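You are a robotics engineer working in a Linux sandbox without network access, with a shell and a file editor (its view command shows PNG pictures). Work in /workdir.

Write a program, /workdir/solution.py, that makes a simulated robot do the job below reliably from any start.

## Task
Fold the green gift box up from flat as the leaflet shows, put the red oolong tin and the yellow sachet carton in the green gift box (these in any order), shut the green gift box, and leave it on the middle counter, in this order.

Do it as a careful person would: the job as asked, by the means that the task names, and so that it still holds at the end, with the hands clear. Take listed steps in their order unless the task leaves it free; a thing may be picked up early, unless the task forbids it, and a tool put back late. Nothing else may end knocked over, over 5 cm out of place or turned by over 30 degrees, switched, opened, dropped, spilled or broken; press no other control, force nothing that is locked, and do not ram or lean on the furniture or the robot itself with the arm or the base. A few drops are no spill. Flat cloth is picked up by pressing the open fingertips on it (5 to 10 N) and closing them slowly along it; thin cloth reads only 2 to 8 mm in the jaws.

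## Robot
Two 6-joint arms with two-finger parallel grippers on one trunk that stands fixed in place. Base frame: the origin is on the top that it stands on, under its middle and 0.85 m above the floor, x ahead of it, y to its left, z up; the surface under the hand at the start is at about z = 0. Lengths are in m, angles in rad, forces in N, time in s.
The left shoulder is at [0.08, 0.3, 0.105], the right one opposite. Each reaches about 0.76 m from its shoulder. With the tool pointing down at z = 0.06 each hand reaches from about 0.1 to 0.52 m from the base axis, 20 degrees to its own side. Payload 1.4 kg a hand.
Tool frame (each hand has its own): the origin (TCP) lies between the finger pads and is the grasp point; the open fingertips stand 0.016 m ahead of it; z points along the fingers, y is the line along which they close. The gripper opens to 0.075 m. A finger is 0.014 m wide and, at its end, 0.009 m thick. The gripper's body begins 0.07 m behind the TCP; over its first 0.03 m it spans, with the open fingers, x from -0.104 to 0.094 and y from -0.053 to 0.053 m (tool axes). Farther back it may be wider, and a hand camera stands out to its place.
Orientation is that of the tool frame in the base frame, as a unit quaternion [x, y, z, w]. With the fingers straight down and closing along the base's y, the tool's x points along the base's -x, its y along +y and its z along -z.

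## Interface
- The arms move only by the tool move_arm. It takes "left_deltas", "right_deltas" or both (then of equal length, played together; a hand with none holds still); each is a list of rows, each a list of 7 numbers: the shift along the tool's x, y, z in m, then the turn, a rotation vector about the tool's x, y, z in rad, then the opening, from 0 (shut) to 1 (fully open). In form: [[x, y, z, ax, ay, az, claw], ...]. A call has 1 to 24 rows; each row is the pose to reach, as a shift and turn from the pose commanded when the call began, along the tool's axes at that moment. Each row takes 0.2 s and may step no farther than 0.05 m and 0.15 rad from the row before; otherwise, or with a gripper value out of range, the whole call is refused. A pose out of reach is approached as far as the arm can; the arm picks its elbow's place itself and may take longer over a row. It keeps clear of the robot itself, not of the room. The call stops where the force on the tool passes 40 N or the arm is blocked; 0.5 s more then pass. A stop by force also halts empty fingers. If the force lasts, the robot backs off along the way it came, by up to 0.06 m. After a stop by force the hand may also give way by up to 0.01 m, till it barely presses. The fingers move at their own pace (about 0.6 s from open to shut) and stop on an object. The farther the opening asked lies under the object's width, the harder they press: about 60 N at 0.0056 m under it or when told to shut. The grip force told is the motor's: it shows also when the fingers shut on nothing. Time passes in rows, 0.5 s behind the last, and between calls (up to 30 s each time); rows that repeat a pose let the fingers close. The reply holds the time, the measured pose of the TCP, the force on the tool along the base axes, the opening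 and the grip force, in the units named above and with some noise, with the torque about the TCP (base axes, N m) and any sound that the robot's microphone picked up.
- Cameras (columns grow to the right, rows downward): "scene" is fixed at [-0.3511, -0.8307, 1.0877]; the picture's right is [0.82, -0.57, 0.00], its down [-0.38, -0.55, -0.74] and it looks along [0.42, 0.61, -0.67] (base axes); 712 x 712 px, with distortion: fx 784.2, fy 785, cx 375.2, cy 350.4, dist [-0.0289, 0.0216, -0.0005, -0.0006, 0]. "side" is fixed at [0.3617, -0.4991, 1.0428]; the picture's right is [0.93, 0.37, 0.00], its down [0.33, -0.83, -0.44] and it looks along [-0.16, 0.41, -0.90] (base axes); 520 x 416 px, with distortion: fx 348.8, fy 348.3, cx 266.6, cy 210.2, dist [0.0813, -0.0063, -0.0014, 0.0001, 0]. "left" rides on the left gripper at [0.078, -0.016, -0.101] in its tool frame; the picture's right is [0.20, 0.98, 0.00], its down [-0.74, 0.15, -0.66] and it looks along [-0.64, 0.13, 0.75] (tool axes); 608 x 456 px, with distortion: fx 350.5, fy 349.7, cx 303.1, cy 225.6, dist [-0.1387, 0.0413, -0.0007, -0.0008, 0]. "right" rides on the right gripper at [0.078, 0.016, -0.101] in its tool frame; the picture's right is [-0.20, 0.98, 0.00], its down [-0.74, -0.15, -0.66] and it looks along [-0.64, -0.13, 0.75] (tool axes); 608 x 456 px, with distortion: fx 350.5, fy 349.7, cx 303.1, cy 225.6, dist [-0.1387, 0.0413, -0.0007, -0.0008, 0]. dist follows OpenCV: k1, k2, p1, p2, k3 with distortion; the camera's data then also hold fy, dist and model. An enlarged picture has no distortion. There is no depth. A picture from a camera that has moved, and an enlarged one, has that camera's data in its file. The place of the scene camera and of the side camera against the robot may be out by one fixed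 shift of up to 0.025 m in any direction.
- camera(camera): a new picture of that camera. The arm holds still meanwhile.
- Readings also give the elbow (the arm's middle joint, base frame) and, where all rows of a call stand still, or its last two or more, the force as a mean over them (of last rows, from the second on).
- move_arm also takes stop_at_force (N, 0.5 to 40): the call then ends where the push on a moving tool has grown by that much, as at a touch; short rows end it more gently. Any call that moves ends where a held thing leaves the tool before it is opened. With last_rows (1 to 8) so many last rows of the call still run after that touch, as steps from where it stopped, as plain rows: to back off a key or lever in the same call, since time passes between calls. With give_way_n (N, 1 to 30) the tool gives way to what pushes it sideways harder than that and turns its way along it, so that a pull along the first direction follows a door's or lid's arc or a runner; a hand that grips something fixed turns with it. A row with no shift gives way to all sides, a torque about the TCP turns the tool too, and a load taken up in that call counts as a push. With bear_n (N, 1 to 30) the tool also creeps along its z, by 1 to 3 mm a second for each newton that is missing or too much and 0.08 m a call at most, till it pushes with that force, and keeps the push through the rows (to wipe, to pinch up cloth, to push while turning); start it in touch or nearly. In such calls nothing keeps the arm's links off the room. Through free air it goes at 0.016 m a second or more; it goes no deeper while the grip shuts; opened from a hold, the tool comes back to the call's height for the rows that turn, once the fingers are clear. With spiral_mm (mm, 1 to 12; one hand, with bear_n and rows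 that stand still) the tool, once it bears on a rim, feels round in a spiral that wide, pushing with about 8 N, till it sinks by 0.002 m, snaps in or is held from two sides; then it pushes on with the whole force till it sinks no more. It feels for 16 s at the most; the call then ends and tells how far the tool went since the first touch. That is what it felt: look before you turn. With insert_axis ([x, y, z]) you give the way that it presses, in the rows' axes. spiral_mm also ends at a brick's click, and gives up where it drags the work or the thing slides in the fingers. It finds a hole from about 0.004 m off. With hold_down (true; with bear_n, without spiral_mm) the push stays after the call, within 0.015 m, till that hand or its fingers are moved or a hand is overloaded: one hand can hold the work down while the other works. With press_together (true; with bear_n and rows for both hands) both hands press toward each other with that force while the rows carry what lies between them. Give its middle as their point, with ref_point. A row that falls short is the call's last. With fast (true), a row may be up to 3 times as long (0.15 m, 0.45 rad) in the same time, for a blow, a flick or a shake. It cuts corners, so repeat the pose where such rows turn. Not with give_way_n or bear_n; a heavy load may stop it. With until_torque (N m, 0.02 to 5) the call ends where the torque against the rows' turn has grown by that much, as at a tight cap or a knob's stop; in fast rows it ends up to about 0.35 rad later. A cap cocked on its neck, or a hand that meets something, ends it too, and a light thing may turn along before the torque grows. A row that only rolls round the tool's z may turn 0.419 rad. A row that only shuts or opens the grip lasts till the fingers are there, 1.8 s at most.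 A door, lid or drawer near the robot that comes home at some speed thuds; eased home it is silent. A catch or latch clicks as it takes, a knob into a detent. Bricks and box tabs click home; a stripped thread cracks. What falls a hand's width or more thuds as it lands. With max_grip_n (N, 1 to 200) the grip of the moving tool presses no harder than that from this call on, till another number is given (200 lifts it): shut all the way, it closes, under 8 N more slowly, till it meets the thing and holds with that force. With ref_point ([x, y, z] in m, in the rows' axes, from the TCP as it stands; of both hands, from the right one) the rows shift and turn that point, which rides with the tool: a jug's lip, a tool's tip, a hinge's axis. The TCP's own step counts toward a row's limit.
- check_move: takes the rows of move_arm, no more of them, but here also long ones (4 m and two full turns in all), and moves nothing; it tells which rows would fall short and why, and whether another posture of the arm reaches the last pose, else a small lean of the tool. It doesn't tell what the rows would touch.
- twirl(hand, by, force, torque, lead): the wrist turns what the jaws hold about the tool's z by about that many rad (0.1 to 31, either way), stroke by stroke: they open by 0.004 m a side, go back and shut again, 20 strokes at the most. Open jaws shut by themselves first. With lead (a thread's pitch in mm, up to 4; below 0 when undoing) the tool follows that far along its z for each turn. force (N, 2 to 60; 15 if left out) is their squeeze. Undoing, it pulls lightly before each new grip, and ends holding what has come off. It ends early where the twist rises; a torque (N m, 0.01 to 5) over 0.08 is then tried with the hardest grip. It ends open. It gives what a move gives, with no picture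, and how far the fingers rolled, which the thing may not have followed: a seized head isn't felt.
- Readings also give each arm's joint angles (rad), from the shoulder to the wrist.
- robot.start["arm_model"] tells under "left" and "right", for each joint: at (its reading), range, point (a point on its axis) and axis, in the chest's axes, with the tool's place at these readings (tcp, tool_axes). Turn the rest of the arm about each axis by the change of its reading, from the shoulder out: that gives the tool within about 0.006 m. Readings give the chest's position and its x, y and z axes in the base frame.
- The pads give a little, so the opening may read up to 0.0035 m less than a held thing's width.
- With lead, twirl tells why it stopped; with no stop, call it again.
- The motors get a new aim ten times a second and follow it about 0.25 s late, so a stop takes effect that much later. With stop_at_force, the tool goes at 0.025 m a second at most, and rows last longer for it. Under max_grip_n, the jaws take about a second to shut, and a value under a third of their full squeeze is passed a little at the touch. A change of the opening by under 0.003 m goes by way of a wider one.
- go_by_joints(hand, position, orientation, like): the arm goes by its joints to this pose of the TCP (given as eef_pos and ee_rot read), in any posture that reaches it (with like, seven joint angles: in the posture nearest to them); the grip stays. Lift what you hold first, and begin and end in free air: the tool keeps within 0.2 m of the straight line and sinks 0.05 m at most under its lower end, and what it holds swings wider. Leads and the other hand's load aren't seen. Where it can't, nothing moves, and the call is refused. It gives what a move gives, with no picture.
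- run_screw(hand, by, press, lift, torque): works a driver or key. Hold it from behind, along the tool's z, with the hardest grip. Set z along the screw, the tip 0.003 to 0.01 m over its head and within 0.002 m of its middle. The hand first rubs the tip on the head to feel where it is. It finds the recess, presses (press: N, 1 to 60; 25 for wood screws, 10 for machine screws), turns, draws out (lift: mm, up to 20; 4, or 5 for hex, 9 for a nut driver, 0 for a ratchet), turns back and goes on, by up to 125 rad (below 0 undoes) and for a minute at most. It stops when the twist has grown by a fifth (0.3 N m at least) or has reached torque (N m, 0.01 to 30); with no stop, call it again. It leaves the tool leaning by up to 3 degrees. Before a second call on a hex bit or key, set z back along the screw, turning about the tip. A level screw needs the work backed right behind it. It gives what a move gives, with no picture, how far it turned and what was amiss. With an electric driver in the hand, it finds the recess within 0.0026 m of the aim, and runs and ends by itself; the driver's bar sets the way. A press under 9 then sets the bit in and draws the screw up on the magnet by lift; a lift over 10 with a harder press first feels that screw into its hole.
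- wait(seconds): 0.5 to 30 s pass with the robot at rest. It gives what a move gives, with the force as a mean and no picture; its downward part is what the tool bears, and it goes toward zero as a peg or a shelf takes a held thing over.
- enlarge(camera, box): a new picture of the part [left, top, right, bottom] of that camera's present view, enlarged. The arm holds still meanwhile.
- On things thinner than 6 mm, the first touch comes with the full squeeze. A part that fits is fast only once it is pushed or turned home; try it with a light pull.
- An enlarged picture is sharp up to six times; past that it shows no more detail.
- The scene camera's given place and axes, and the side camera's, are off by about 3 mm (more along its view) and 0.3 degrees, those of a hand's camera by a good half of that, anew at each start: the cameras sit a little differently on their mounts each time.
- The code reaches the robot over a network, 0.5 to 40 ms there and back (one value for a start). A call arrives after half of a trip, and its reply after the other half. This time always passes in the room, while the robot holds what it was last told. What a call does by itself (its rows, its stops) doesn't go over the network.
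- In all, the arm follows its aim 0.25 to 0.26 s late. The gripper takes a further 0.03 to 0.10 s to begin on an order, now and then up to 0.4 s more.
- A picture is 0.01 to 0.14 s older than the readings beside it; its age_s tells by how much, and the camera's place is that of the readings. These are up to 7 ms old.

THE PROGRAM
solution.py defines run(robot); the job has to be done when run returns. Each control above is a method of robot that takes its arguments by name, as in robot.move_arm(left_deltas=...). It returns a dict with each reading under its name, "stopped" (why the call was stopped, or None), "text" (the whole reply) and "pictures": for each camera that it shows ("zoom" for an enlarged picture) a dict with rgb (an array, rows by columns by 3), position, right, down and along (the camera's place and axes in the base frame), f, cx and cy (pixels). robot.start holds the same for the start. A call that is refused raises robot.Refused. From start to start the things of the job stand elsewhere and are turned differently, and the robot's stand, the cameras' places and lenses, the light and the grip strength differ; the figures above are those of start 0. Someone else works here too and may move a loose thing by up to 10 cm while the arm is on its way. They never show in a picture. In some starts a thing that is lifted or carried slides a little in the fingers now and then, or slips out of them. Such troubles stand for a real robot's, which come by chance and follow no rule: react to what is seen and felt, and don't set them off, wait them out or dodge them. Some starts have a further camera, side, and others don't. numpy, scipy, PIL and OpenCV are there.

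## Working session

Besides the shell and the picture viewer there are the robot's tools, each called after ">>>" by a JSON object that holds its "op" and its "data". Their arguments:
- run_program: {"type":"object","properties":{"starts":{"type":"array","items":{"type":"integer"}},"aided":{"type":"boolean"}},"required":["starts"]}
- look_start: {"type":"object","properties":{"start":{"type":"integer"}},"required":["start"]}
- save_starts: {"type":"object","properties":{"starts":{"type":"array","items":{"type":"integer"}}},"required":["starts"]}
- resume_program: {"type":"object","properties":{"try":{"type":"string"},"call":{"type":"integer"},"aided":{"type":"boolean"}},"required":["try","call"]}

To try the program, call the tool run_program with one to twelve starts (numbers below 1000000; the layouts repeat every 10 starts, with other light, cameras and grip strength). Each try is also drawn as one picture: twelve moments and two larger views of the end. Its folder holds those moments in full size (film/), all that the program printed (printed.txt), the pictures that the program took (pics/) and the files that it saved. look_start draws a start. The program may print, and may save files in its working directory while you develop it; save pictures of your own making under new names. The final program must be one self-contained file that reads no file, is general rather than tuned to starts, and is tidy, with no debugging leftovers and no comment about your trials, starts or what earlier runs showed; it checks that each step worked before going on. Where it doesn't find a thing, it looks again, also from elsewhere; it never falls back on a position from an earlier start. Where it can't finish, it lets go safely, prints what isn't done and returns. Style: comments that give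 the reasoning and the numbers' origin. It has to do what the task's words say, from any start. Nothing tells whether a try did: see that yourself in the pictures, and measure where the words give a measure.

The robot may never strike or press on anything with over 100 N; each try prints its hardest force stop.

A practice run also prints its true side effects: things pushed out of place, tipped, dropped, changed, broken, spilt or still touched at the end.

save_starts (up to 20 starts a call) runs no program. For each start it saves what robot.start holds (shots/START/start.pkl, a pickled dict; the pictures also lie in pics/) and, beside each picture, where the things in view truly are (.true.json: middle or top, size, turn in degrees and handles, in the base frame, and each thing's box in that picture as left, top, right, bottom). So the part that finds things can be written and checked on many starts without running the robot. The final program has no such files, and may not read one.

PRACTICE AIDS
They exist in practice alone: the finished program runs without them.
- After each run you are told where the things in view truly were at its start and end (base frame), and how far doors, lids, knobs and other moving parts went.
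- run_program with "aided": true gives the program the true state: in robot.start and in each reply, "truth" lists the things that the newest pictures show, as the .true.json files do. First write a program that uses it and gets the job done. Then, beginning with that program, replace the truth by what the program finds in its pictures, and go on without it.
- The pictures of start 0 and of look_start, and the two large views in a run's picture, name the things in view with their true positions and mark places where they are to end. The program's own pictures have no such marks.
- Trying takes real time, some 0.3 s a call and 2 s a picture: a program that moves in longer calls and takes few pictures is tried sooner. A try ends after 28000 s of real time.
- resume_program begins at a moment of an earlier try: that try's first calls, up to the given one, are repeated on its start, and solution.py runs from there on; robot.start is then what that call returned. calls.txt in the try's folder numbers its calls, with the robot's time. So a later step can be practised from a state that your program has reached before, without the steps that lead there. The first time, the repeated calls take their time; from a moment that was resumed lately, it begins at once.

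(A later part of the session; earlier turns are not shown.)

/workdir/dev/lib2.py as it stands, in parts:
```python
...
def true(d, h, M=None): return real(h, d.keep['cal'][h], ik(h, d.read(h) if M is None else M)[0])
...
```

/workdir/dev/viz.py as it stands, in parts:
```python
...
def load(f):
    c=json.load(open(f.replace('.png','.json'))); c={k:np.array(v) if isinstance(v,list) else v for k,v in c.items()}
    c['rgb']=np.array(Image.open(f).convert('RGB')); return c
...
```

```bash
cd /workdir/dev; cat box.py lib1.py
```

```text
import cv2
import numpy as np
from scipy.spatial.transform import Rotation as Rot
CARD = 3.0
def _both(half): return half + [(u, -v) for u, v in half[::-1]]
def _panels():
    notch = [(-112.5 + 11 * np.cos(a), 11 * np.sin(a)) for a in np.radians([15, 45, 70, 90])]
    P = {'floor': (None, None, _both([(-51.4, 83.3), (51.4, 83.3)])),
         'front': ('floor', (-51.4, 0), _both(notch + [(-112.5, 80), (-51.4, 80)])),
         'back': ('floor', (51.4, 0), _both([(51.4, 80), (112.5, 80)])),
         'lid': ('back', (112.5, 0), _both([(112.5, 72.3), (212.1, 72.3)])),
         'tuck': ('lid', (212.1, 0), _both([(212.1, 67), (246, 67), (253.7, 65.5), (260.1, 61.1), (264.5, 54.7), (266, 47)]))}
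    ear = [(54.5, 80), (54.5, 123), (58.5, 127.3), (93.5, 127.3), (108, 103), (109.7, 80)]
    wing = [(114, 72.3), (118, 87), (127, 100), (140, 112), (155.5, 122.5), (185.5, 122.5), (204, 72.3)]
    for s, k in ((1, 'L'), (-1, 'R')):
        m = lambda pts, t=1: [(t * u, s * v) for u, v in pts]
        P['fear' + k] = ('front', (0, s * 80), m(ear, -1))
        P['bear' + k] = ('back', (0, s * 80), m(ear))
        P['wing' + k] = ('lid', (0, s * 72.3), m(wing))
        P['outer' + k] = ('floor', (0, s * 83.3), m([(-52, 83.3), (-52, 144.3), (52, 144.3), (52, 83.3)]))
        P['top' + k] = ('outer' + k, (0, s * 144.3), m([(-48.5, 144.3), (-48.5, 151), (48.5, 151), (48.5, 144.3)]))
        P['inner' + k] = ('top' + k, (0, s * 151), m([(-48.2, 151), (-45, 209.5), (-10, 209.5), (-8, 212.5), (8, 212.5), (10, 209.5), (45, 209.5), (48.2, 151)]))
    return P
PANELS = _panels(); NAMES = list(PANELS); HINGES = NAMES[1:]
def pose(p=(0, 0, 0), R=np.eye(3)):
    T = np.eye(4); T[:3, :3] = R; T[:3, 3] = p; return T
def rot(v): return cv2.Rodrigues(np.asarray(v, float))[0]
def apply(T, P): return np.asarray(P, float) @ T[:3, :3].T + T[:3, 3]
def inv(T): return pose(-T[:3, :3].T @ T[:3, 3], T[:3, :3].T)
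def flat_pose(x, y, yaw): return pose((x, y, 0), rot([0, 0, np.radians(yaw)]))
def hinge(n):
    c = np.array([*PANELS[n][1], CARD / 2]); out = np.sign([c[0], c[1], 0])
    return c, np.cross(out, [0, 0, 1.]), out
HINGE = {n: hinge(n) for n in HINGES}
def fold(B, ang):
    T = {'floor': B}
    for n in HINGES:
        c, a, _ = HINGE[n]; R = rot(a * np.radians(ang.get(n, 0)))
        T[n] = T[PANELS[n][0]] @ pose(c - R @ c, R)
    return T
RES = 4
def _raster():
    im = np.full((460 * RES, 400 * RES), 255, np.uint8)
    for i, n in enumerate(NAMES):
        cv2.fillPoly(im, [np.round(((np.array(PANELS[n][2]) + [120, 230]) * RES - .5) * 16).astype(np.int32)], i, shift=4)
    return im
RASTER = _raster()
def label(u, v):
    return RASTER[np.clip((v + 230) * RES, 0, 460 * RES - 1).astype(int), np.clip((u + 120) * RES, 0, 400 * RES - 1).astype(int)]
def cast(T, eye, D):
    "first face along each ray: distance, panel (-1 none), and whether it is a printed face (else a cut edge)"
    t = np.full(len(D), np.inf); who = np.full(len(D), -1); face = np.zeros(len(D), bool)
    for i, n in enumerate(NAMES):
        R = T[n][:3, :3]; e = (eye - T[n][:3, 3]) @ R; d = D @ R
        dz = np.where(abs(d[:, 2]) < 1e-9, 1e-9, d[:, 2])
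        for z, out in ((CARD, 1), (0, -1)):
            s = (z - e[2]) / dz
            hit = (s > 0) & (s < t) & (label(e[0] + s * d[:, 0], e[1] + s * d[:, 1]) == i)
            t[hit] = s[hit]; who[hit] = i; face[hit] = (e[2] - z) * out > 0
    return t, who, face
def _rims(step=3.):
    out = []
    for i, n in enumerate(NAMES):
        poly = np.array(PANELS[n][2], float)
        for a, b in zip(poly, np.roll(poly, -1, 0)):
            L = np.linalg.norm(b - a)
            if L < 6: continue
            t = (b - a) / L; k = max(1, int((L - 3) / step))
            for s in 1.5 + (np.arange(k) + .5) * (L - 3) / k:
                p = a + t * s; m = np.array([-t[1], t[0]])
                if label(*(p + m * .8)) == i: m = -m
                if label(*(p + m * .8)) == 255: out.append((i, *p, *m))
    return np.array(out)
RIMS = _rims()
class Cam:
    def __init__(s, c):
        s.rgb = c['rgb']; s.T = pose(np.array(c['position']) * 1e3, Rot.from_matrix(np.c_[c['right'], c['down'], c['along']]).as_matrix())
        s.f = np.array([c['f'], c.get('fy', c['f'])]); s.c = np.array([c['cx'], c['cy']]); s.k = np.array(c.get('dist', [0] * 5), float)
        s.size = np.array(s.rgb.shape[1::-1])
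    def pix(s, P, T=None):
        Q = apply(inv(s.T if T is None else T), P); z = np.maximum(Q[..., 2], 1e-6)
        x, y = np.clip(Q[..., 0] / z, -1.6, 1.6), np.clip(Q[..., 1] / z, -1.6, 1.6)
        k1, k2, p1, p2, k3 = s.k; r = x * x + y * y; g = 1 + r * (k1 + r * (k2 + r * k3))
        return np.stack([x * g + 2 * p1 * x * y + p2 * (r + 2 * x * x), y * g + p1 * (r + 2 * y * y) + 2 * p2 * x * y], -1) * s.f + s.c
    def rays(s, uv, T=None):
        q = cv2.undistortPoints(((np.asarray(uv, float) - s.c) / s.f).reshape(-1, 1, 2), np.eye(3), s.k)[:, 0]
        D = np.c_[q, np.ones(len(q))] @ (s.T if T is None else T)[:3, :3].T
        return D / np.linalg.norm(D, axis=1)[:, None]
def edges(cam, C, T):
    "visible rim points where a printed face borders on something that is not green"
    eye = C[:3, 3]; idx = RIMS[:, 0].astype(int); M = np.array([T[n] for n in NAMES])[idx]
    ez = np.einsum('ij,ij->i', eye - M[:, :3, 3], M[:, :3, 2])
    L = np.c_[RIMS[:, 1:3], np.where(ez > CARD / 2, CARD, 0)]; N = np.c_[RIMS[:, 3:], np.zeros(len(L))]
    P = np.einsum('ijk,ik->ij', M[:, :3, :3], L) + M[:, :3, 3]; N = np.einsum('ijk,ik->ij', M[:, :3, :3], N)
    uv = cam.pix(P, C); t = cam.pix(P + np.cross(N, M[:, :3, 2]), C) - uv
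    n = np.c_[-t[:, 1], t[:, 0]] / (np.linalg.norm(t, axis=1)[:, None] + 1e-9)
    n *= np.sign(np.sum(n * (cam.pix(P + N, C) - uv), 1))[:, None]
    ok = (uv > 5).all(1) & (uv < cam.size - 6).all(1) & (np.linalg.norm(t, axis=1) > .1)
    idx, L, P, uv, n = idx[ok], L[ok], P[ok], uv[ok], n[ok]
    if not len(idx): return idx, L, uv, n
    _, who, face = cast(T, eye, cam.rays(uv - 2.5 * n, C)); ok = (who == idx) & face
    _, who, face = cast(T, eye, cam.rays(uv + 2 * n, C)); ok &= ~face
    return idx[ok], L[ok], uv[ok], n[ok]
def greenness(rgb):
    f = rgb.astype(np.float32) + 4
    return np.log(f[..., 1]) - .5 * np.log(f[..., 0] * f[..., 2]), f[..., 1] - .5 * (f[..., 0] + f[..., 2])
def seek(g, ch, uv, n, k):
    s = np.arange(-k - 4, k + 4.1, .5); Q = (uv[:, None] + s[None, :, None] * n[:, None]).astype(np.float32)
    G, C = (cv2.remap(im, Q[..., 0], Q[..., 1], 1, borderMode=cv2.BORDER_REPLICATE) for im in (g, ch))
    e = (C[:, 6:-10] - C[:, 10:-6]) * (G[:, 3:-13] - G[:, 13:-3] > .5) * (1 - .4 * abs(s[8:-8]) / k)
    i = np.argmax(e, 1); r = np.arange(len(i))[:, None]; j = i[:, None] + np.arange(3, 13)
    w = np.maximum(C[r, j] - C[r, j + 1], 0) ** 2 + 1e-9
    return np.sum(w * (s[j] + .25), 1) / w.sum(1), e[r[:, 0], i] > 0
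def fitcam(cam, B, ang, piv, ks=(30, 18, 10, 6, 4, 4)):
    "true camera pose against a known box"
    from scipy.optimize import least_squares
    T = fold(B, ang); g, ch = greenness(cam.rgb); g = np.clip(g / .25, 0, 1); x = np.zeros(6)
    def C(x): R = rot(x[3:]); return pose(piv - R @ piv + x[:3], R) @ cam.T
    for k in ks:
        idx, L, uv, n = edges(cam, C(x), T)
        if len(idx) < 10: return cam.T, x, 9, 0, uv
        d, ok = seek(g, ch, uv, n, k)
        M = np.array([T[m] for m in NAMES])[idx[ok]]; P = np.einsum('ijk,ik->ij', M[:, :3, :3], L[ok]) + M[:, :3, 3]
        tg = (uv + d[:, None] * n)[ok]; n = n[ok]
        r = least_squares(lambda x: np.r_[np.sum((cam.pix(P, C(x)) - tg) * n, 1), x[:3] / 10, x[3:] / .1], x, loss='cauchy', f_scale=max(.7, k / 6), x_scale=[1] * 3 + [.005] * 3); x = r.x
    return C(x), x, np.median(abs(r.fun)), int(ok.sum()), uv
TRUE = {'front wall': 'front', 'back wall': 'back', 'lid': 'lid', 'tuck flap': 'tuck'}
for _s, _k in (('left', 'L'), ('right', 'R')):
    TRUE.update({_s + ' ' + a: b + _k for a, b in (('front ear', 'fear'), ('back ear', 'bear'), ('lid wing', 'wing'), ('outer wall', 'outer'), ('wall top', 'top'), ('inner wall', 'inner'))})
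def from_truth(things):
    th = {t['name']: t for t in things}; b = th['green gift box']
    return flat_pose(b['centre'][0] * 1e3, b['centre'][1] * 1e3, b['yaw'] + 90), {v: th['green gift box ' + k]['now'] for k, v in TRUE.items() if 'green gift box ' + k in th}
import json, pickle, time, glob
np.set_printoptions(precision=1, suppress=True, linewidth=200)
SIDES = ('left', 'right')
X, Y, Z = np.eye(3)
def unit(v): return np.asarray(v, float) / np.linalg.norm(v)
def turn(axis, deg): return rot(unit(axis) * np.radians(deg))
def rv(R): return Rot.from_matrix(R).as_rotvec()
def tool(z, x):
    z = unit(z); x = unit(x - z * np.dot(x, z)); return np.c_[x, np.cross(z, x), z]
def lean(d, t): return unit(d) * np.sin(np.radians(t)) - Z * np.cos(np.radians(t))
def at(p, R, tip=(0, 0, 16)): return pose(np.asarray(p, float) - R @ tip, R)
def about(c, axis, deg): R = turn(axis, deg); return pose(c - R @ c, R)
def mix(A, B, f): return pose(A[:3, 3] + f * (B[:3, 3] - A[:3, 3]), A[:3, :3] @ rot(f * rv(A[:3, :3].T @ B[:3, :3])))
def reading(r, h): return pose(np.array(r[h + '_eef_pos']) * 1e3, Rot.from_quat(r[h + '_ee_rot']).as_matrix())
FOOT = {'left': np.array([60., 300, 105]), 'right': np.array([60., -300, 105])}
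L1, L2, BEND, L4, L5, OFF = 264., 252.3, .2403, 74., 166.4, 43.9
LO = np.array([-2.58, -1.5359, .0349, -1.5359, -1.5359, -2.0595]); HI = np.array([2.58, 2.0595, 3.0543, 1.5359, 1.5359, 2.0595])
def rz(a): c, s = np.cos(a), np.sin(a); return np.array([[c, -s, 0], [s, c, 0], [0, 0, 1]])
def ry(a): c, s = np.cos(a), np.sin(a); return np.array([[c, 0, s], [0, 1, 0], [-s, 0, c]])
def rx(a): c, s = np.cos(a), np.sin(a); return np.array([[1, 0, 0], [0, c, -s], [0, s, c]])
def canon(h, j):
    m = -1 if h == 'left' else 1
    return np.array([m * j[0], j[1], j[3], j[4], m * (j[5] - np.pi / 2), m * j[6]])
def fk(h, q, full=False):
    A = rz(q[0]); S = FOOT[h] + A @ [20, 0, 0]
    E = S + A @ ry(q[1]) @ [0, 0, L1]
    W = E + A @ ry(q[1] + q[2] - BEND) @ [0, 0, L2]
    B = A @ ry(q[1] + q[2] + q[3]); P5 = W + B @ [0, 0, L4]
    R = B @ rx(q[4]) @ rz(q[5]); p = P5 + R @ [OFF, 0, L5]
    return (pose(p, R), S, E, W, P5, A, B) if full else pose(p, R)
def ik(h, T):
    p, R = T[:3, 3], T[:3, :3]
    P5 = p - R @ [OFF, 0, L5] - FOOT[h]
    q1 = np.arctan2(P5[1], P5[0]); M = rz(-q1) @ R
    q5 = -np.arcsin(M[1, 2]); pitch = np.arctan2(M[0, 2], M[2, 2]) % (2 * np.pi)
    q6 = np.arctan2(M[1, 0], M[1, 1])
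    r = np.hypot(P5[0], P5[1]) - 20 - L4 * np.sin(pitch); z = P5[2] - L4 * np.cos(pitch)
    c = (r * r + z * z - L1 * L1 - L2 * L2) / (2 * L1 * L2)
    e = np.arccos(np.clip(c, -1, 1)); q2 = np.arctan2(r, z) - np.arctan2(L2 * np.sin(e), L1 + L2 * np.cos(e))
    q = np.array([q1, q2, e + BEND, pitch - q2 - e - BEND, q5, q6])
    return q, min(np.min(q - LO), np.min(HI - q), (.97 - c) * 4)
class Dev:
    def __init__(s, robot):
        s.s0 = robot.start; s.r = robot; s.log = []; s.n = 0; s.last = robot.start; s.truth = {}; s.keep = {}
        s.cmd = {h: reading(robot.start, h) for h in SIDES}; s.claw = {h: 1. for h in SIDES}
        s.note(robot.start, 'start')
    def note(s, r, what, **kw):
        if 'left_eef_pos' in r: s.last = r
        for t in r.get('truth', []) or []: s.truth[t['name']] = t
        e = {k: v for k, v in r.items() if k != 'pictures'}
        e.update(what=what, n=s.n, kw=kw, state=pickle.dumps((s.cmd, s.claw, s.keep)), pics=list(r.get('pictures', {})))
        s.log.append(e)
    def save(s): pickle.dump(s.log, open('log.pkl', 'wb'))
    def call(s, name, **kw):
        if s.log: s.log[-1]['state'] = s.state0 if hasattr(s, 'state0') else pickle.dumps((s.cmd, s.claw, s.keep))
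        s.__dict__.pop('state0', None)
        s.n += 1; r = getattr(s.r, name)(**kw); s.note(r, name, **kw)
        for l in r['text'].split('\n'):
            if any(w in l for w in ('sound', 'click', 'heard', 'thud', 'short', 'clear')): print('NOTE', s.n, l[:250])
        return r
    def read(s, h): return reading(s.last, h)
    def width(s, h): return s.last[h + '_gripper_width'] * 1e3
    def show(s, h, tag=''):
        C, M = s.cmd[h], s.read(h)
        print(s.n, tag, h[0], 't%.0f' % s.last['time_s'], 'at', M[:3, 3], 'lag', M[:3, 3] - C[:3, 3], np.degrees(rv(M[:3, :3] @ C[:3, :3].T)), 'F', np.round(s.last[h + '_wrist_force']), 'w%.1f' % s.width(h), 'g%.0f' % s.last[h + '_finger_force'], (s.last['stopped'] or '')[:80])
    def joints(s, h, T):
        s.state0 = pickle.dumps((s.cmd, s.claw, s.keep)); s.cmd[h] = T.copy()
        return s.call('go_by_joints', hand=h, position=(T[:3, 3] / 1e3).tolist(), orientation=Rot.from_matrix(T[:3, :3]).as_quat().tolist())
    def go(s, step=40, rad=.14, hold=0, **kw):
        ways = {h: kw.pop(h) for h in SIDES if h in kw}; rows = {h: [] for h in ways}
        cur = {h: (s.cmd[h], s.claw[h]) for h in ways}
        for i in range(len(next(iter(ways.values())))):
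            nxt = {}
            for h in ways:
                w = ways[h][i]; w = w if isinstance(w, tuple) else (w, None)
                nxt[h] = tuple(c if x is None else x for c, x in zip(cur[h], w))
            k = max(1, *[int(np.ceil(max(np.linalg.norm(nxt[h][0][:3, 3] - cur[h][0][:3, 3]) / step, np.linalg.norm(rv(cur[h][0][:3, :3].T @ nxt[h][0][:3, :3])) / rad) - 1e-9)) for h in ways])
            for j in range(1, k + 1):
                for h in ways: rows[h].append((mix(cur[h][0], nxt[h][0], j / k), cur[h][1] + j / k * (nxt[h][1] - cur[h][1])))
            cur = nxt
        for h in ways: rows[h] += [rows[h][-1]] * hold
        for a in range(0, len(next(iter(rows.values()))), 24):
            args = {}; s.state0 = pickle.dumps((s.cmd, s.claw, s.keep))
            for h in ways:
                part = rows[h][a:a + 24]; I = inv(s.cmd[h])
                args[h + '_deltas'] = [[*map(float, (I @ T)[:3, 3] / 1e3), *map(float, rv((I @ T)[:3, :3])), float(np.clip(c, 0, 1))] for T, c in part]
                s.cmd[h], s.claw[h] = part[-1]
            r = s.call('move_arm', **args, **kw)
            for h in ways:
                if h + ' hand out of reach' in r['text']: s.cmd[h] = s.read(h)
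            if r['stopped']:
                print('STOP', s.n, r['stopped'][:130])
                for h in (SIDES if '40 N' in r['stopped'] else ways): s.cmd[h] = s.read(h)
                break
        return r
    def look(s, h): return Cam(s.call('camera', camera=h)['pictures'][h])
    def zoom(s, p, size=200, cam='scene'):
        c = Cam(s.s0['pictures'][cam]); x, y = c.pix(np.array(p, float)); k = c.f[0] * size / np.linalg.norm(p - c.T[:3, 3]) / 2; W, H = c.size
        return s.call('enlarge', camera=cam, box=[int(max(0, x - k)), int(max(0, y - k * H / W)), int(min(W, x + k)), int(min(H, y + k * H / W))])
    def box(s): return from_truth(s.truth.values())
    def angles(s):
        B, a = s.box(); b = s.truth['green gift box']
        return '%s %.0f t%s | ' % (np.array(b['centre']) * 1e3, b['yaw'] + 90, b['tilt']) + ' '.join('%s=%.1f' % (n, v) for n, v in sorted(a.items()) if abs(v) > .5)
def resume(robot, name, n):
    f = glob.glob('/workdir/runs/%s*' % name)[0]; log = pickle.load(open(f + '/log.pkl', 'rb'))
    d = Dev.__new__(Dev); d.r = robot; d.n = n; d.log = [x for x in log if x['n'] <= n]; d.truth = {}
    d.cmd, d.claw, d.keep = pickle.loads(d.log[-1]['state'])
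    for x in d.log:
        if 'left_eef_pos' in x: d.last = x
        for t in x.get('truth', []) or []: d.truth[t['name']] = t
    d.s0 = pickle.load(open('/workdir/shots/%s/start.pkl' % f.split('start')[-1].split('_')[0], 'rb'))
    return d
```

```bash
cd /workdir/dev; cat lib2.py prim.py e11.py clr.py b.sh last.sh all.py
```

```text
SLACK = np.radians([.35, .2, .35, 1.35, .52, .48])
def gravq(h, q):
    T, S, E, W, P5, A, B = fk(h, q, True); ax = [Z, A[:, 1], A[:, 1], A[:, 1], B[:, 0], T[:3, 2]]; pt = [FOOT[h], S, E, W, P5, P5]
    ms = [(1.2, (S + E) / 2, 2), (1., (E + W) / 2, 3), (.5, (W + P5) / 2, 4), (.4, P5, 5), (.8, P5 + T[:3, 2] * 70, 6)]
    return np.array([sum(9.81 * m * ((p - pt[j])[0] * ax[j][1] - (p - pt[j])[1] * ax[j][0]) for m, p, k in ms if j < k) / 1e3 for j in range(6)])
def off(h, y, q): return np.radians(y[:6] + np.r_[0, y[9:13], 0] * gravq(h, q))
def stand(h, y): R = rot(np.radians([*y[16:18], 0])); return pose(FOOT[h] - R @ FOOT[h] + y[13:16], R)
def real(h, y, q): return stand(h, y) @ fk(h, q + off(h, y, q))
def true(d, h, M=None): return real(h, d.keep['cal'][h], ik(h, d.read(h) if M is None else M)[0])
def move(d, step=35, rad=.08, hold=0, ff=True, **kw):
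    ways = {h: kw.pop(h) for h in SIDES if h in kw}; rows = {h: [] for h in ways}; K = d.keep
    for h in ways: K.setdefault('aim', {}).setdefault(h, true(d, h)); K.setdefault('dir', {}).setdefault(h, np.zeros(6))
    cur = {h: (K['aim'][h], d.claw[h]) for h in ways}
    for i in range(len(next(iter(ways.values())))):
        nxt = {}
        for h in ways:
            w = ways[h][i]; w = w if isinstance(w, tuple) else (w, None)
            nxt[h] = tuple(c if x is None else x for c, x in zip(cur[h], w))
        k = max(1, *[int(np.ceil(max(np.linalg.norm(nxt[h][0][:3, 3] - cur[h][0][:3, 3]) / step, np.linalg.norm(rv(cur[h][0][:3, :3].T @ nxt[h][0][:3, :3])) / rad) - 1e-9)) for h in ways])
        for j in range(1, k + 1):
            for h in ways: rows[h].append((mix(cur[h][0], nxt[h][0], j / k), cur[h][1] + j / k * (nxt[h][1] - cur[h][1])))
        cur = nxt
    out = {}
    for h in ways:
        qr = ik(h, d.read(h))[0]; e = K['dir'][h]; out[h] = []; low = 9
        for T, c in rows[h]:
            q, m = ik(h, inv(stand(h, K['cal'][h])) @ T); q = q - off(h, K['cal'][h], q); low = min(low, m + .1, (HI - q).min(), (q - LO).min())
            go = abs(q - qr) > .0015
            e = np.where(go, np.sign(q - qr), e * .5); qr = np.where(go, q, qr)
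            out[h].append((fk(h, q + e * SLACK * ff), c))
        if low < .03: print('!! reach', h, round(low, 2))
        K['dir'][h] = e; K['aim'][h] = cur[h][0]
    r = d.go(step=49, rad=.148, hold=hold, **out, **kw)
    if r['stopped']:
        for h in SIDES: K['aim'][h] = true(d, h)
    return r
def lifted(h, T, z):
    for k in range(12):
        for zz in (z,):
            U = pose([0, 0, max(0, zz - T[2, 3])]) @ T; rad = unit((U[:3, 3] - FOOT[h]) * [1, 1, 0])
            U[:3, :3] = turn(np.cross(rad, Z), 4 * k) @ U[:3, :3]
            if ik(h, U)[1] > .12: return U
    return U
def travel(d, h, T, claw=None, up=100):
    "up, over by joints, down"
    A = d.keep.get('aim', {}).get(h, true(d, h)); a, b = lifted(h, A, up), lifted(h, T, up); qa, qb = ik(h, a)[0], ik(h, b)[0]
    n = int(np.ceil(max(np.linalg.norm(a[:3, 3] - b[:3, 3]) / 33, np.linalg.norm(rv(a[:3, :3].T @ b[:3, :3])) / .075))) + 1; mid = []
    for f in np.linspace(0, 1, n)[1:]:
        M = fk(h, qa + f * (qb - qa)); M[2, 3] = a[2, 3] + f * (b[2, 3] - a[2, 3]); mid.append((M, claw))
    return move(d, **{h: [a] + mid + [(T, claw)]})
def st(d, h, tag=''):
    T, A = true(d, h), d.keep['aim'][h]
    print(d.n, tag, h[0], 'tip', apply(T, [0, 0, 16]), 'err', apply(T, [0, 0, 16]) - apply(A, [0, 0, 16]), np.degrees(rv(T[:3, :3] @ A[:3, :3].T)), 'F', np.round(d.last[h + '_wrist_force']), 'w%.1f' % d.width(h), 'g%.0f' % d.last[h + '_finger_force'])
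def up(z): return pose([0, 0, z])
def home(d, h): travel(d, h, pose([300, 290 if h == 'left' else -290, 130], np.diag([-1., 1, -1])), up=130)
REACH = {'front': 61.1, 'tuck': 53.9, 'innerL': 58.5, 'innerR': 58.5}
def span_path(P, n, along, cam, side=0, phi=50, gap=4.5, press=2.5):
    "P: pose of the parent; returns poses (hover, down, roll...)"
    c, a, out = HINGE[n]; L = REACH[n]; a, out = P[:3, :3] @ a, P[:3, :3] @ out; c = apply(P, c) + a * along
    x = a * np.sign(a @ cam); R = turn(a, -2.2) @ tool(lean(-x, side), x)
    low = np.array([7 * np.sign(side), 0, 16]); piv = c + out * (L + gap - 83) + Z * 1.5
    T0 = at(piv, R, low + [0, -45.5 * np.sign(R[:, 1] @ out), 0]); A = 83 - L - gap; way = []
    for f in np.linspace(0, phi, int(phi / 3) + 1):
        s = np.radians(f); D = A * np.cos(s) + np.sqrt(L * L - (A * np.sin(s)) ** 2)
        way.append(up(-press) @ about(piv, a, f) @ pose(-out * (83 - D) / 2) @ T0)
    return T0, way
def seen(d, h):
    "box pose in this hand's calibrated frame (truth angles)"
    B, a = d.box(); cam = d.look(h); M = d.read(h); T = true(d, h)
    cam.T = T @ pose(d.keep['cal'][h][6:9]) @ inv(M) @ cam.T
    B, a = d.box(); C, x, m, n, uv = fitcam(cam, B, a, T[:3, 3], ks=(14, 8, 5, 4))
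    print(d.n, 'seen', h[0], x[:3], np.degrees(x[3:]), '%.2f' % m, n)
    return cam.T @ inv(C) @ B if m < .5 and n > 30 else B
def slide(d, h, to, spot=(40, 0)):
    B = d.box()[0]; R = tool(-Z, [-.3, 1 if h == 'left' else -1, 0]); G = inv(B) @ at(apply(B, [*spot, 3]), R)
    travel(d, h, up(12) @ B @ G, 1); move(d, step=4, **{h: [up(-3) @ B @ G]}); st(d, h, 'press')
    move(d, step=10, rad=.03, **{h: [up(-3) @ to @ G]}); st(d, h, 'slid'); move(d, **{h: [up(40) @ to @ G]})
def span(d, h, n, along, cam, side=0, phi=50, grip=4, press=2.5, watch=None):
    B, a = d.box(); T0, way = span_path(fold(B, a)[PANELS[n][0]], n, along, cam, side)
    travel(d, h, up(15) @ T0, 1); B = seen(d, h)
    T0, way = span_path(fold(B, a)[PANELS[n][0]], n, along, cam, side, phi, press=press)
    move(d, step=4, **{h: [up(-press) @ T0]}); st(d, h, 'down')
    move(d, max_grip_n=grip, **{h: [(way[0], 0)]}); st(d, h, 'shut'); d.look(h)
    for part in (way[1:4], way[4:10], way[10:]):
        if part: move(d, **{h: part}); st(d, h, 'roll'); d.look(h); print(d.angles())
    move(d, **{h: [(up(6) @ way[-1], 1)]}); move(d, **{h: [up(60) @ way[-1]]}); d.look(h); print(d.angles())
def hold(d, h, uv, R, claw=1, press=3, B=None):
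    B = d.box()[0] if B is None else B
    T = at(apply(B, [*uv, 3]), R); low = min(apply(T, [x, y * (37.5 * claw + 8), 16])[2] for x in (-7, 7) for y in (-1, 1)); T = up(3 - low) @ T
    travel(d, h, up(12) @ T, claw); move(d, step=4, **{h: [up(-press) @ T]}); st(d, h, 'hold')
def slide2(d, h, to, spot=(40, 0), press=1):
    R = tool(-Z, [-.3, 1 if h == 'left' else -1, 0]); B = d.box()[0]; hold(d, h, spot, R, press=press); G = inv(B) @ d.keep['aim'][h]
    T0 = true(d, h); want = to @ inv(B) @ T0; move(d, step=10, rad=.03, **{h: [to @ G]})
    for i in range(3):
        st(d, h, 'slid'); T = true(d, h); e = apply(want, [0, 0, 16]) - apply(T, [0, 0, 16]); e[2] = 0; a = rv(want[:3, :3] @ T[:3, :3].T)[2]
        if np.linalg.norm(e) < 2 and abs(a) < .02: break
        A = d.keep['aim'][h]; move(d, step=5, rad=.03, **{h: [pose(e) @ about(A[:3, 3], Z, np.degrees(a)) @ A]})
    A = true(d, h); move(d, **{h: [A, up(40) @ A]})
def begin(robot):
    d = Dev(robot); B, _ = d.box(); d.keep['start'] = n = {41: 3, 29: 5, 69: 9}[round(B[1, 3])]
    d.keep['cal'] = pickle.load(open('/workdir/dev/cal.pkl', 'rb'))[n]; return d
def corner(R, w, *dirs):
    "tip corner (tool frame) farthest along the sum of dirs"
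    C = np.array([[x, y * (w / 2 + 8), 16] for x in (-7, 7) for y in (-1, 1)]); return C[np.argmax(C @ R.T @ sum(dirs))]
def watch(d, p=(150, 0, 30), size=330):
    d.zoom(apply(d.box()[0], p), size); print('   ', d.angles())
def land(d, h, T, deep=4):
    "press down at T; returns how much higher than T the surface is felt"
    move(d, step=3, **{h: [up(3) @ T, up(-deep) @ T]}); F = d.last[h + '_wrist_force'][2]
    dz = apply(true(d, h), [0, 0, 16])[2] - apply(T, [0, 0, 16])[2]; print(d.n, 'land %.1f F%.0f' % (dz, F)); return dz + .08 * max(F, 0)
def lands(d, Ts, deep=3.5):
    move(d, step=3, **{h: [up(3) @ T, up(-deep) @ T] for h, T in Ts.items()}); out = {}
    for h, T in Ts.items():
        F = d.last[h + '_wrist_force'][2]; out[h] = apply(true(d, h), [0, 0, 16])[2] - apply(T, [0, 0, 16])[2] + .08 * max(F, 0); print(d.n, 'land', h, '%.1f F%.0f' % (out[h], F))
    return out
def pull(d, to):
    B = d.box()[0]; U = B[:3, 0]; R = tool(lean(U, 9), -U); T = {}
    for h, s in zip(SIDES, (1, -1)):
        T[h] = at(apply(B, [59, s * 142, 0]), R, [7, 0, 16]); travel(d, h, up(15) @ T[h], 0)
    dz = lands(d, T); G = {h: at([52, s * 136, 0], B[:3, :3].T @ R, [7, 0, 16]) for h, s in zip(SIDES, (1, -1))}
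    move(d, step=8, rad=.03, hold=2, **{h: [up(dz[h]) @ T[h], up(dz[h]) @ B @ G[h], up(dz[h]) @ to @ G[h]] for h in SIDES})
    for h in SIDES: st(d, h, 'pulled')
    A = {h: true(d, h) for h in SIDES}; move(d, **{h: [pose([3, 0, 3]) @ A[h], pose([3, 0, 50]) @ A[h]] for h in SIDES}); watch(d)
def lift(d, h, n, along, cam, radius, to, pre=15, tilt=-3):
    "friction lift of the edge `radius` out from hinge n"
    B, a = d.box(); c, ax, out = HINGE[n]; c = c + ax * along
    R = tool(lean(-out, -tilt), ax * np.sign(ax @ cam)); tip = [0, -8 * np.sign(R[:, 1] @ out), 16]; dz = 0
    def P(th, o, z=0): th = np.radians(th); return up(dz + z) @ B @ at(c + out * (radius * np.cos(th) + o) + Z * (radius * np.sin(th) - 1.5), R, tip)
    travel(d, h, P(0, 7, 18), 0); B = seen(d, h); watch(d)
    def rep(t):
        T = inv(B) @ true(d, h); p = apply(T, tip) - c; print(d.n, t, 'out %.1f z %.1f' % (p @ out, p[2] + 1.5 - dz), 'lean %.1f' % np.degrees(T[:3, 2] @ out), np.round(d.last[h + '_wrist_force']), d.angles())
    dz = lands(d, {h: P(0, 5, .8)})[h] + .8
    move(d, step=4, **{h: [P(0, 5, -.3), P(0, -pre, -.8)]}); rep('pre'); t0 = 0
    move(d, step=1, **{h: [P(0, -pre, 2)]}); rep('up')
    for th in to:
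        move(d, step=6, **{h: [P(t, -pre * min(1, 1.2 - t / 70)) for t in np.linspace(t0, th, 4)[1:]]}); rep(th); t0 = th
    return P
def run(robot):
    d = begin(robot); s = d.keep['start']
    try:
        pull(d, flat_pose(85, 105, 0)); home(d, 'left')
        B = d.box()[0]; U, V = B[:3, 0], B[:3, 1]
        hold(d, 'right', (25, 0), tool(lean(V + .3 * U, 25), -V - .3 * U), claw=0, press=7)
        P = lift(d, 'left', 'tuck', 0, Y, 54, (10, 25, 45, 60), pre=16 if s == 9 else 22)
        watch(d); move(d, left=[P(45, 15)]); watch(d)
    finally:
        d.save()
from all import *
from scipy.spatial.distance import cdist
def _grip():
    F=[]
    for b in np.arange(0,80,6.25):
        x0=-np.interp(b,[0,8,50,75],[7,7,50,100]); t=np.interp(b,[0,27,72],[8,8,22])
        for x in np.linspace(x0,7,max(2,int((7-x0)/12)+2)):
            for y in (0,t): F.append((x,y,16-b))
    Bd=[(x,y,16-b) for x in np.linspace(-102,8,8) for y in np.linspace(-45,45,7) for b in (86,105)]
    Bd+=[(78+x,y,-101+z) for x in(-16,0,16) for y in(-32,-16,0,16,32) for z in(-16,0,16)]+[(x,y,-115) for x in range(0,70,14) for y in(-15,15)]
    Bd+=[(-44+32*np.cos(a),32*np.sin(a),16-b) for a in np.arange(0,6.28,.7) for b in range(110,200,18)]
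    return np.array(F),np.array(Bd,float)
FING,BODY=_grip()
def points(T,w):
    F=np.r_[FING+[0,w/2,0],(FING+[0,w/2,0])*[1,-1,1]]; return apply(T,np.r_[F,BODY]),np.r_[16-F[:,2],16-BODY[:,2]]
DT=[cv2.distanceTransform(np.pad((RASTER[::2,::2]!=i).astype(np.uint8),200,constant_values=1),cv2.DIST_L2,5)/2 for i in range(len(NAMES))]
def pdist(P,T,n):
    Q=(P-T[n][:3,3])@T[n][:3,:3]; D=DT[NAMES.index(n)]
    d=D[np.clip((Q[:,1]+330)*2,0,D.shape[0]-1).astype(int),np.clip((Q[:,0]+220)*2,0,D.shape[1]-1).astype(int)]
    return np.hypot(d,np.maximum(abs(Q[:,2]-1.5)-1.5,0))
def arm_points(h,T):
    q,m=ik(h,T); _,S,E,W,P5,_,_=fk(h,q,True); f=np.linspace(0,1,8)[:,None]
    return np.r_[S+f*(E-S),E+f*(W-E),W+f[1::2]*(P5-W)],q,m
def gaps(h,T,w,TT,skip=(),leaf=400,other=None,near=30):
    P,b=points(T,w); A,q,m=arm_points(h,T); o={'ik':m*150}; PA=np.r_[P,A]; r=np.r_[0*b,np.full(len(A),38)]; far=np.r_[b>near,np.ones(len(A),bool)]
    for n in NAMES:
        d=pdist(PA,TT,n)-r; o[n]=(d[far] if n in skip else d).min()
    o['table']=(PA[:,2]-r)[far].min(); o['post']=(np.hypot(PA[:,0],PA[:,1])-r-np.where(PA[:,2]-r<80,45,25)).min()-15
    o['leaf']=((leaf+PA[:,2]*.45-PA[:,0])*.91-r).min()
    o['own']=cdist(P,np.r_[A[:6],FOOT[h]-np.outer([0,35,70],Z)]).min()-55
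    if other is not None:
        k,T2,w2=other; A2=np.r_[arm_points(k,T2)[0],FOOT[k]-np.outer([0,35,70],Z)]; P2=points(T2,w2)[0][::2]
        o['other']=(cdist(PA[::2],np.r_[P2,A2])-r[::2,None]-np.r_[np.zeros(len(P2)),np.full(len(A2),45)]).min()-25
    return o,q
def fmt(o,q): return 'q%s '%np.degrees(q).round().astype(int)+' '.join('%s:%.0f'%x for x in sorted(o.items(),key=lambda x:x[1])[:4] if x[1]<40)
def report(h,T,w,B,ang,skip=(),leaf=400,other=None,near=30): return fmt(*gaps(h,T,w,fold(B,ang),skip,leaf,other,near))
def D(a): return np.array([np.cos(np.radians(a)),np.sin(np.radians(a)),0])
def ori(az,t,cam): "points along azimuth az, leaning t; camera toward azimuth cam (before leaning)"; return turn(np.cross(D(az),Z),t)@tool(-Z,D(cam))
#!/bin/bash
cd /workdir/dev; cat box.py lib1.py lib2.py "$@" > ../solution.py; python3 -m py_compile ../solution.py
#!/bin/bash
# usage: last.sh [mont args]  -> montage of the last run's pictures
rm -f /tmp/m.png; cd /workdir; d=$(ls -d runs/* | tail -1); date +%H:%M; python3 dev/mont.py gamma=0.6 "$@" $(ls $d/pics/*.png | grep -v /000_)
exec(open('/workdir/dev/box.py').read()); exec(open('/workdir/dev/lib1.py').read()); exec(open('/workdir/dev/lib2.py').read())
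from viz import load
from PIL import Image
def shots(D):
    "(log entry, last readings, truth so far, Cam) for every picture of a run"
    D=glob.glob('/workdir/runs/%s*'%D)[0]; L=pickle.load(open(D+'/log.pkl','rb')); th={}; out=[]
    fs=sorted(f for f in glob.glob(D+'/pics/*.png') if '/000_' not in f); es=[]
    for e in L:
        if 'left_eef_pos' in e: last=e
        for t in e.get('truth',[]) or []: th[t['name']]=t
        if e['what'] in('camera','enlarge'): es.append((e,last,dict(th)))
    return [(*x,f) for x,f in zip(es[-len(fs):],fs)]
```

View /workdir/start0/pics/000_scene.png

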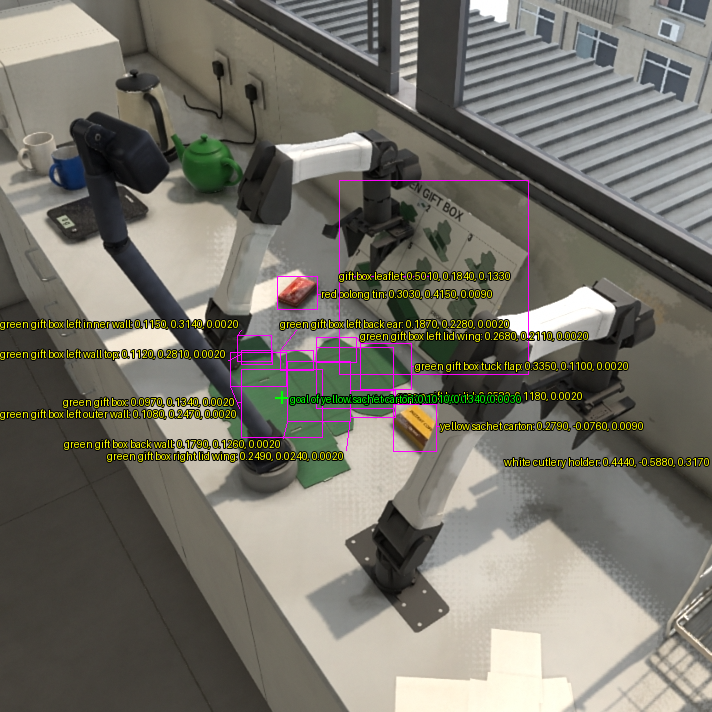

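```bash
cd /workdir; cat runs/025_start9/printed.txt | tail -40; ls runs/025_start9/pics runs/025_start9; cat dev/cal5.py; cat dev/mont.py; python3 -c "
import json;d=json.load(open('shots/0/pics/000_scene.true.json'));print(json.dumps(d)[:3500])"
```

```text
3 land left -0.5 F18
3 land right -2.2 F9
NOTE 4 left hand out of reach, approached as far as the arm can: row 15 (row 15: the arm would meet the robot's body; short by 0.008 m and 0.017 rad)
4 pulled l tip [149.4 239.1  -0.5] err [ 5.5 -1.9 -1.1] [ 0.6  0.1 -1.1] F [ 0. -2.  0.] w0.0 g45
4 pulled r tip [141.8 -32.9  -0.8] err [-2.1 -1.9  0.3] [-0.6  0.4  0.3] F [-2. -6. -1.] w0.0 g45
    [ 86. 106.   2.] -1 t0 | 
9 hold r tip [109.2 105.1   1.7] err [-1.8 -0.4  2.8] [ 0.1  0.2 -0.3] F [-0. -2. 14.] w0.0 g44
12 seen l [0.2 3.8 3.3] [ 0.6 -0.3  0. ] 0.24 100
    [ 86. 106.   2.] -1 t0 | 
14 land left 1.2 F20
15 pre out 54.6 z -0.9 lean 1.3 [ 8. -1. 10.] [ 86. 106.   2.] -1 t0 | 
16 up out 49.7 z 0.4 lean -0.2 [ 2.  3. -2.] [ 86. 106.   2.] -1 t0 | 
17 10 out 49.8 z 5.0 lean -0.5 [ 6. -2. -2.] [ 86. 106.   2.] -1 t0 | back=0.7 lid=0.7
18 25 out 48.9 z 18.8 lean -0.3 [ 5.  0. -4.] [ 86. 106.   2.] -1 t0 | back=2.8 lid=2.9
19 45 out 46.0 z 35.2 lean 0.5 [ 8.  0. -2.] [ 86. 106.   2.] -1 t0 | back=4.8 lid=5.8 tuck=1.5
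20 60 out 41.3 z 40.6 lean 1.2 [10. -4.  0.] [ 83. 107.   2.] -2 t0 | back=5.1 lid=7.0 outerL=0.6 tuck=2.3
    [ 83. 107.   2.] -2 t0 | back=5.1 lid=7.0 outerL=0.6 tuck=2.3
    [ 82. 108.   2.] -2 t0 | tuck=1.0
runs/025_start9:
calls.txt
film
film.png
log.pkl
pics
printed.txt
solution.py

runs/025_start9/pics:
000_left.json
000_left.png
000_right.json
000_right.png
000_scene.json
000_scene.png
000_side.json
000_side.png
008_zoom.json
008_zoom.png
016_left.json
016_left.png
017_zoom.json
017_zoom.png
027_zoom.json
027_zoom.png
029_zoom.json
029_zoom.png
exec(open('cal4.py').read().split('print(np.array')[0])
keys=['q','mount','sag','base','brot']; SG=dict(q=[1,1,1,3,3,3],mount=[1.5]*3,base=[12,6,4],sag=[.05,.05,.3,.3],brot=[.3,.5]); MU=dict(q=[0,0,.7,0,0,0],mount=[-1.4,.6,-1.3],base=[0,0,0],sag=[.07,.05,.7,.7],brot=[-.1,-.6])
res={}
for name,good in arms:
    A=np.array([np.hstack([r['F'][k] for k in keys]) for r in good]); W=np.array([r['W'] for r in good]); e=np.array([r['e'] for r in good])
    sg=np.concatenate([SG[k] for k in keys]); mu=np.concatenate([MU[k] for k in keys]); w=np.ones(len(good))
    for it in range(4):
        x=np.linalg.lstsq(np.r_[np.vstack(W@A*w[:,None,None]),np.diag(1/sg)],np.r_[((W@e[...,None])[...,0]*w[:,None]).ravel(),mu/sg],rcond=None)[0]
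        o=A@x-e; c=np.sum((W@o[...,None])**2,(1,2)); w=1/np.sqrt(1+c/12)
    h=good[0]['h']
    def rs(y,raw=False):
        o=[]
        for r in good:
            T=real(h,y,r['qq'])@pose(y[6:9]); o.append(np.r_[T[:3,3]-r['T'][:3,3],rv(T[:3,:3]@r['T'][:3,:3].T)])
        o=np.array(o)
        return o if raw else np.r_[((W@o[...,None])[...,0]*w[:,None]).ravel(),(y-mu)/sg]
    x=least_squares(rs,x).x
    print(name,len(good),1.48*np.median(abs(rs(x,1)),0)*[1,1,1,57,57,57],x.round(1))
    res.setdefault(int(name[0]),{})[h]=x
pickle.dump(res,open('cal.pkl','wb'))
import sys,glob,os
from PIL import Image, ImageDraw
def mont(fs,out='/tmp/m.png',cols=3,w=600,gamma=1.0):
    ims=[Image.open(f).convert('RGB') for f in fs]
    ims=[i.resize((w,int(w*i.size[1]/i.size[0])),Image.LANCZOS) for i in ims]
    h=max(i.size[1] for i in ims)
    W=Image.new('RGB',(w*min(cols,len(ims)),h*((len(ims)+cols-1)//cols)))
    for j,(i,f) in enumerate(zip(ims,fs)):
        if gamma!=1: i=i.point(lambda v:255*(v/255)**gamma)
        ImageDraw.Draw(i).text((4,4),os.path.basename(f),fill=(255,255,0))
        W.paste(i,((j%cols)*w,(j//cols)*h))
    W.save(out)
if __name__=='__main__':
    a=sys.argv[1:]; kw={}
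    while '=' in a[0]:
        k,v=a.pop(0).split('='); kw[k]=v if k=='out' else float(v) if k=='gamma' else int(v)
    mont(a,**kw)
{"time_s": 0.0, "things": [{"name": "green gift box", "centre": [0.097, 0.134, 0.002], "size": [0.166, 0.103, 0.003], "yaw": -96.0, "tilt": 0, "foot_top_z": [0.0, 0.003], "box": [241, 369, 322, 437]}, {"name": "red oolong tin", "centre": [0.303, 0.415, 0.009], "size": [0.088, 0.052, 0.017], "yaw": 27.0, "tilt": 0, "foot_top_z": [0.0, 0.017], "box": [277, 276, 317, 309]}, {"name": "green gift box inside", "top": [0.101, 0.134, 0.003], "size": [0.122, 0.076], "yaw": -96.0}, {"name": "yellow sachet carton", "centre": [0.279, -0.076, 0.009], "size": [0.094, 0.055, 0.017], "yaw": -88.0, "tilt": 0, "foot_top_z": [0.0, 0.017], "box": [393, 404, 436, 451]}, {"name": "middle counter", "top": [0.23, 0.12, 0.0], "size": [1.04, 0.64], "yaw": -90.0}, {"name": "gift box leaflet", "centre": [0.501, 0.184, 0.133], "size": [0.42, 0.193, 0.265], "yaw": -90.0, "tilt": 0, "foot_top_z": [0.0, 0.265], "box": [339, 180, 528, 374]}, {"name": "green gift box left lid wing", "centre": [0.268, 0.211, 0.002], "handles": [[0.28, 0.232, 0.002]], "moves": "turns", "axis": [0.99, -0.1, 0.0], "pivot": [0.264, 0.189, 0.002], "now": 0.0, "shut_open": [90.0, 0.0], "box": [316, 337, 356, 362]}, {"name": "green gift box tuck flap", "centre": [0.335, 0.11, 0.002], "handles": [[0.354, 0.108, 0.002]], "moves": "turns", "axis": [-0.1, -0.99, 0.0], "pivot": [0.308, 0.113, 0.002], "now": -0.0, "shut_open": [90.0, 0.0], "box": [360, 343, 411, 389]}, {"name": "green gift box left back ear", "centre": [0.187, 0.228, 0.002], "handles": [[0.185, 0.245, 0.002]], "moves": "turns", "axis": [0.99, -0.1, 0.0], "pivot": [0.187, 0.205, 0.002], "now": 0.0, "shut_open": [90.0, 0.0], "box": [280, 350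, 313, 370]}, {"name": "green gift box lid", "centre": [0.258, 0.118, 0.002], "moves": "turns", "axis": [-0.1, -0.99, 0.0], "pivot": [0.209, 0.123, 0.002], "now": -0.0, "shut_open": [90.0, 0.0], "box": [316, 347, 393, 408]}, {"name": "green gift box back wall", "centre": [0.179, 0.126, 0.002], "moves": "turns", "axis": [-0.1, -0.99, 0.0], "pivot": [0.148, 0.129, 0.002], "now": -0.0, "shut_open": [90.0, 0.0], "box": [287, 361, 350, 421]}, {"name": "green gift box left inner wall", "centre": [0.115, 0.314, 0.002], "handles": [[0.117, 0.336, 0.002]], "moves": "turns", "axis": [0.99, -0.1, 0.0], "pivot": [0.112, 0.284, 0.002], "now": -0.0, "shut_open": [90.0, 0.0], "box": [237, 335, 271, 361]}, {"name": "green gift box left wall top", "centre": [0.112, 0.281, 0.002], "moves": "turns", "axis": [0.99, -0.1, 0.0], "pivot": [0.111, 0.278, 0.002], "now": -0.0, "shut_open": [90.0, 0.0], "box": [241, 350, 272, 364]}, {"name": "green gift box left outer wall", "centre": [0.108, 0.247, 0.002], "moves": "turns", "axis": [0.99, -0.1, 0.0], "pivot": [0.105, 0.217, 0.002], "now": -0.0, "shut_open": [90.0, 0.0], "box": [230, 352, 286, 386]}, {"name": "green gift box right lid wing", "centre": [0.249, 0.024, 0.002], "handles": [[0.257, 0.001, 0.002]], "moves": "turns", "axis": [-0.99, 0.1, 0.0], "pivot": [0.249, 0.046, 0.002], "now": 0.0, "shut_open": [90.0, 0.0], "box": [350, 390, 395, 417]}, {"name": "white cutlery holder", "centre": [0.444, -0.588, 0.317], "size": [0.064, 0.148, 0.128], "yaw": -88.0, "tilt": 2, "foot_top_z": [0.252, 0.381], "box": [713, 411, 751, 511]}]}
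```

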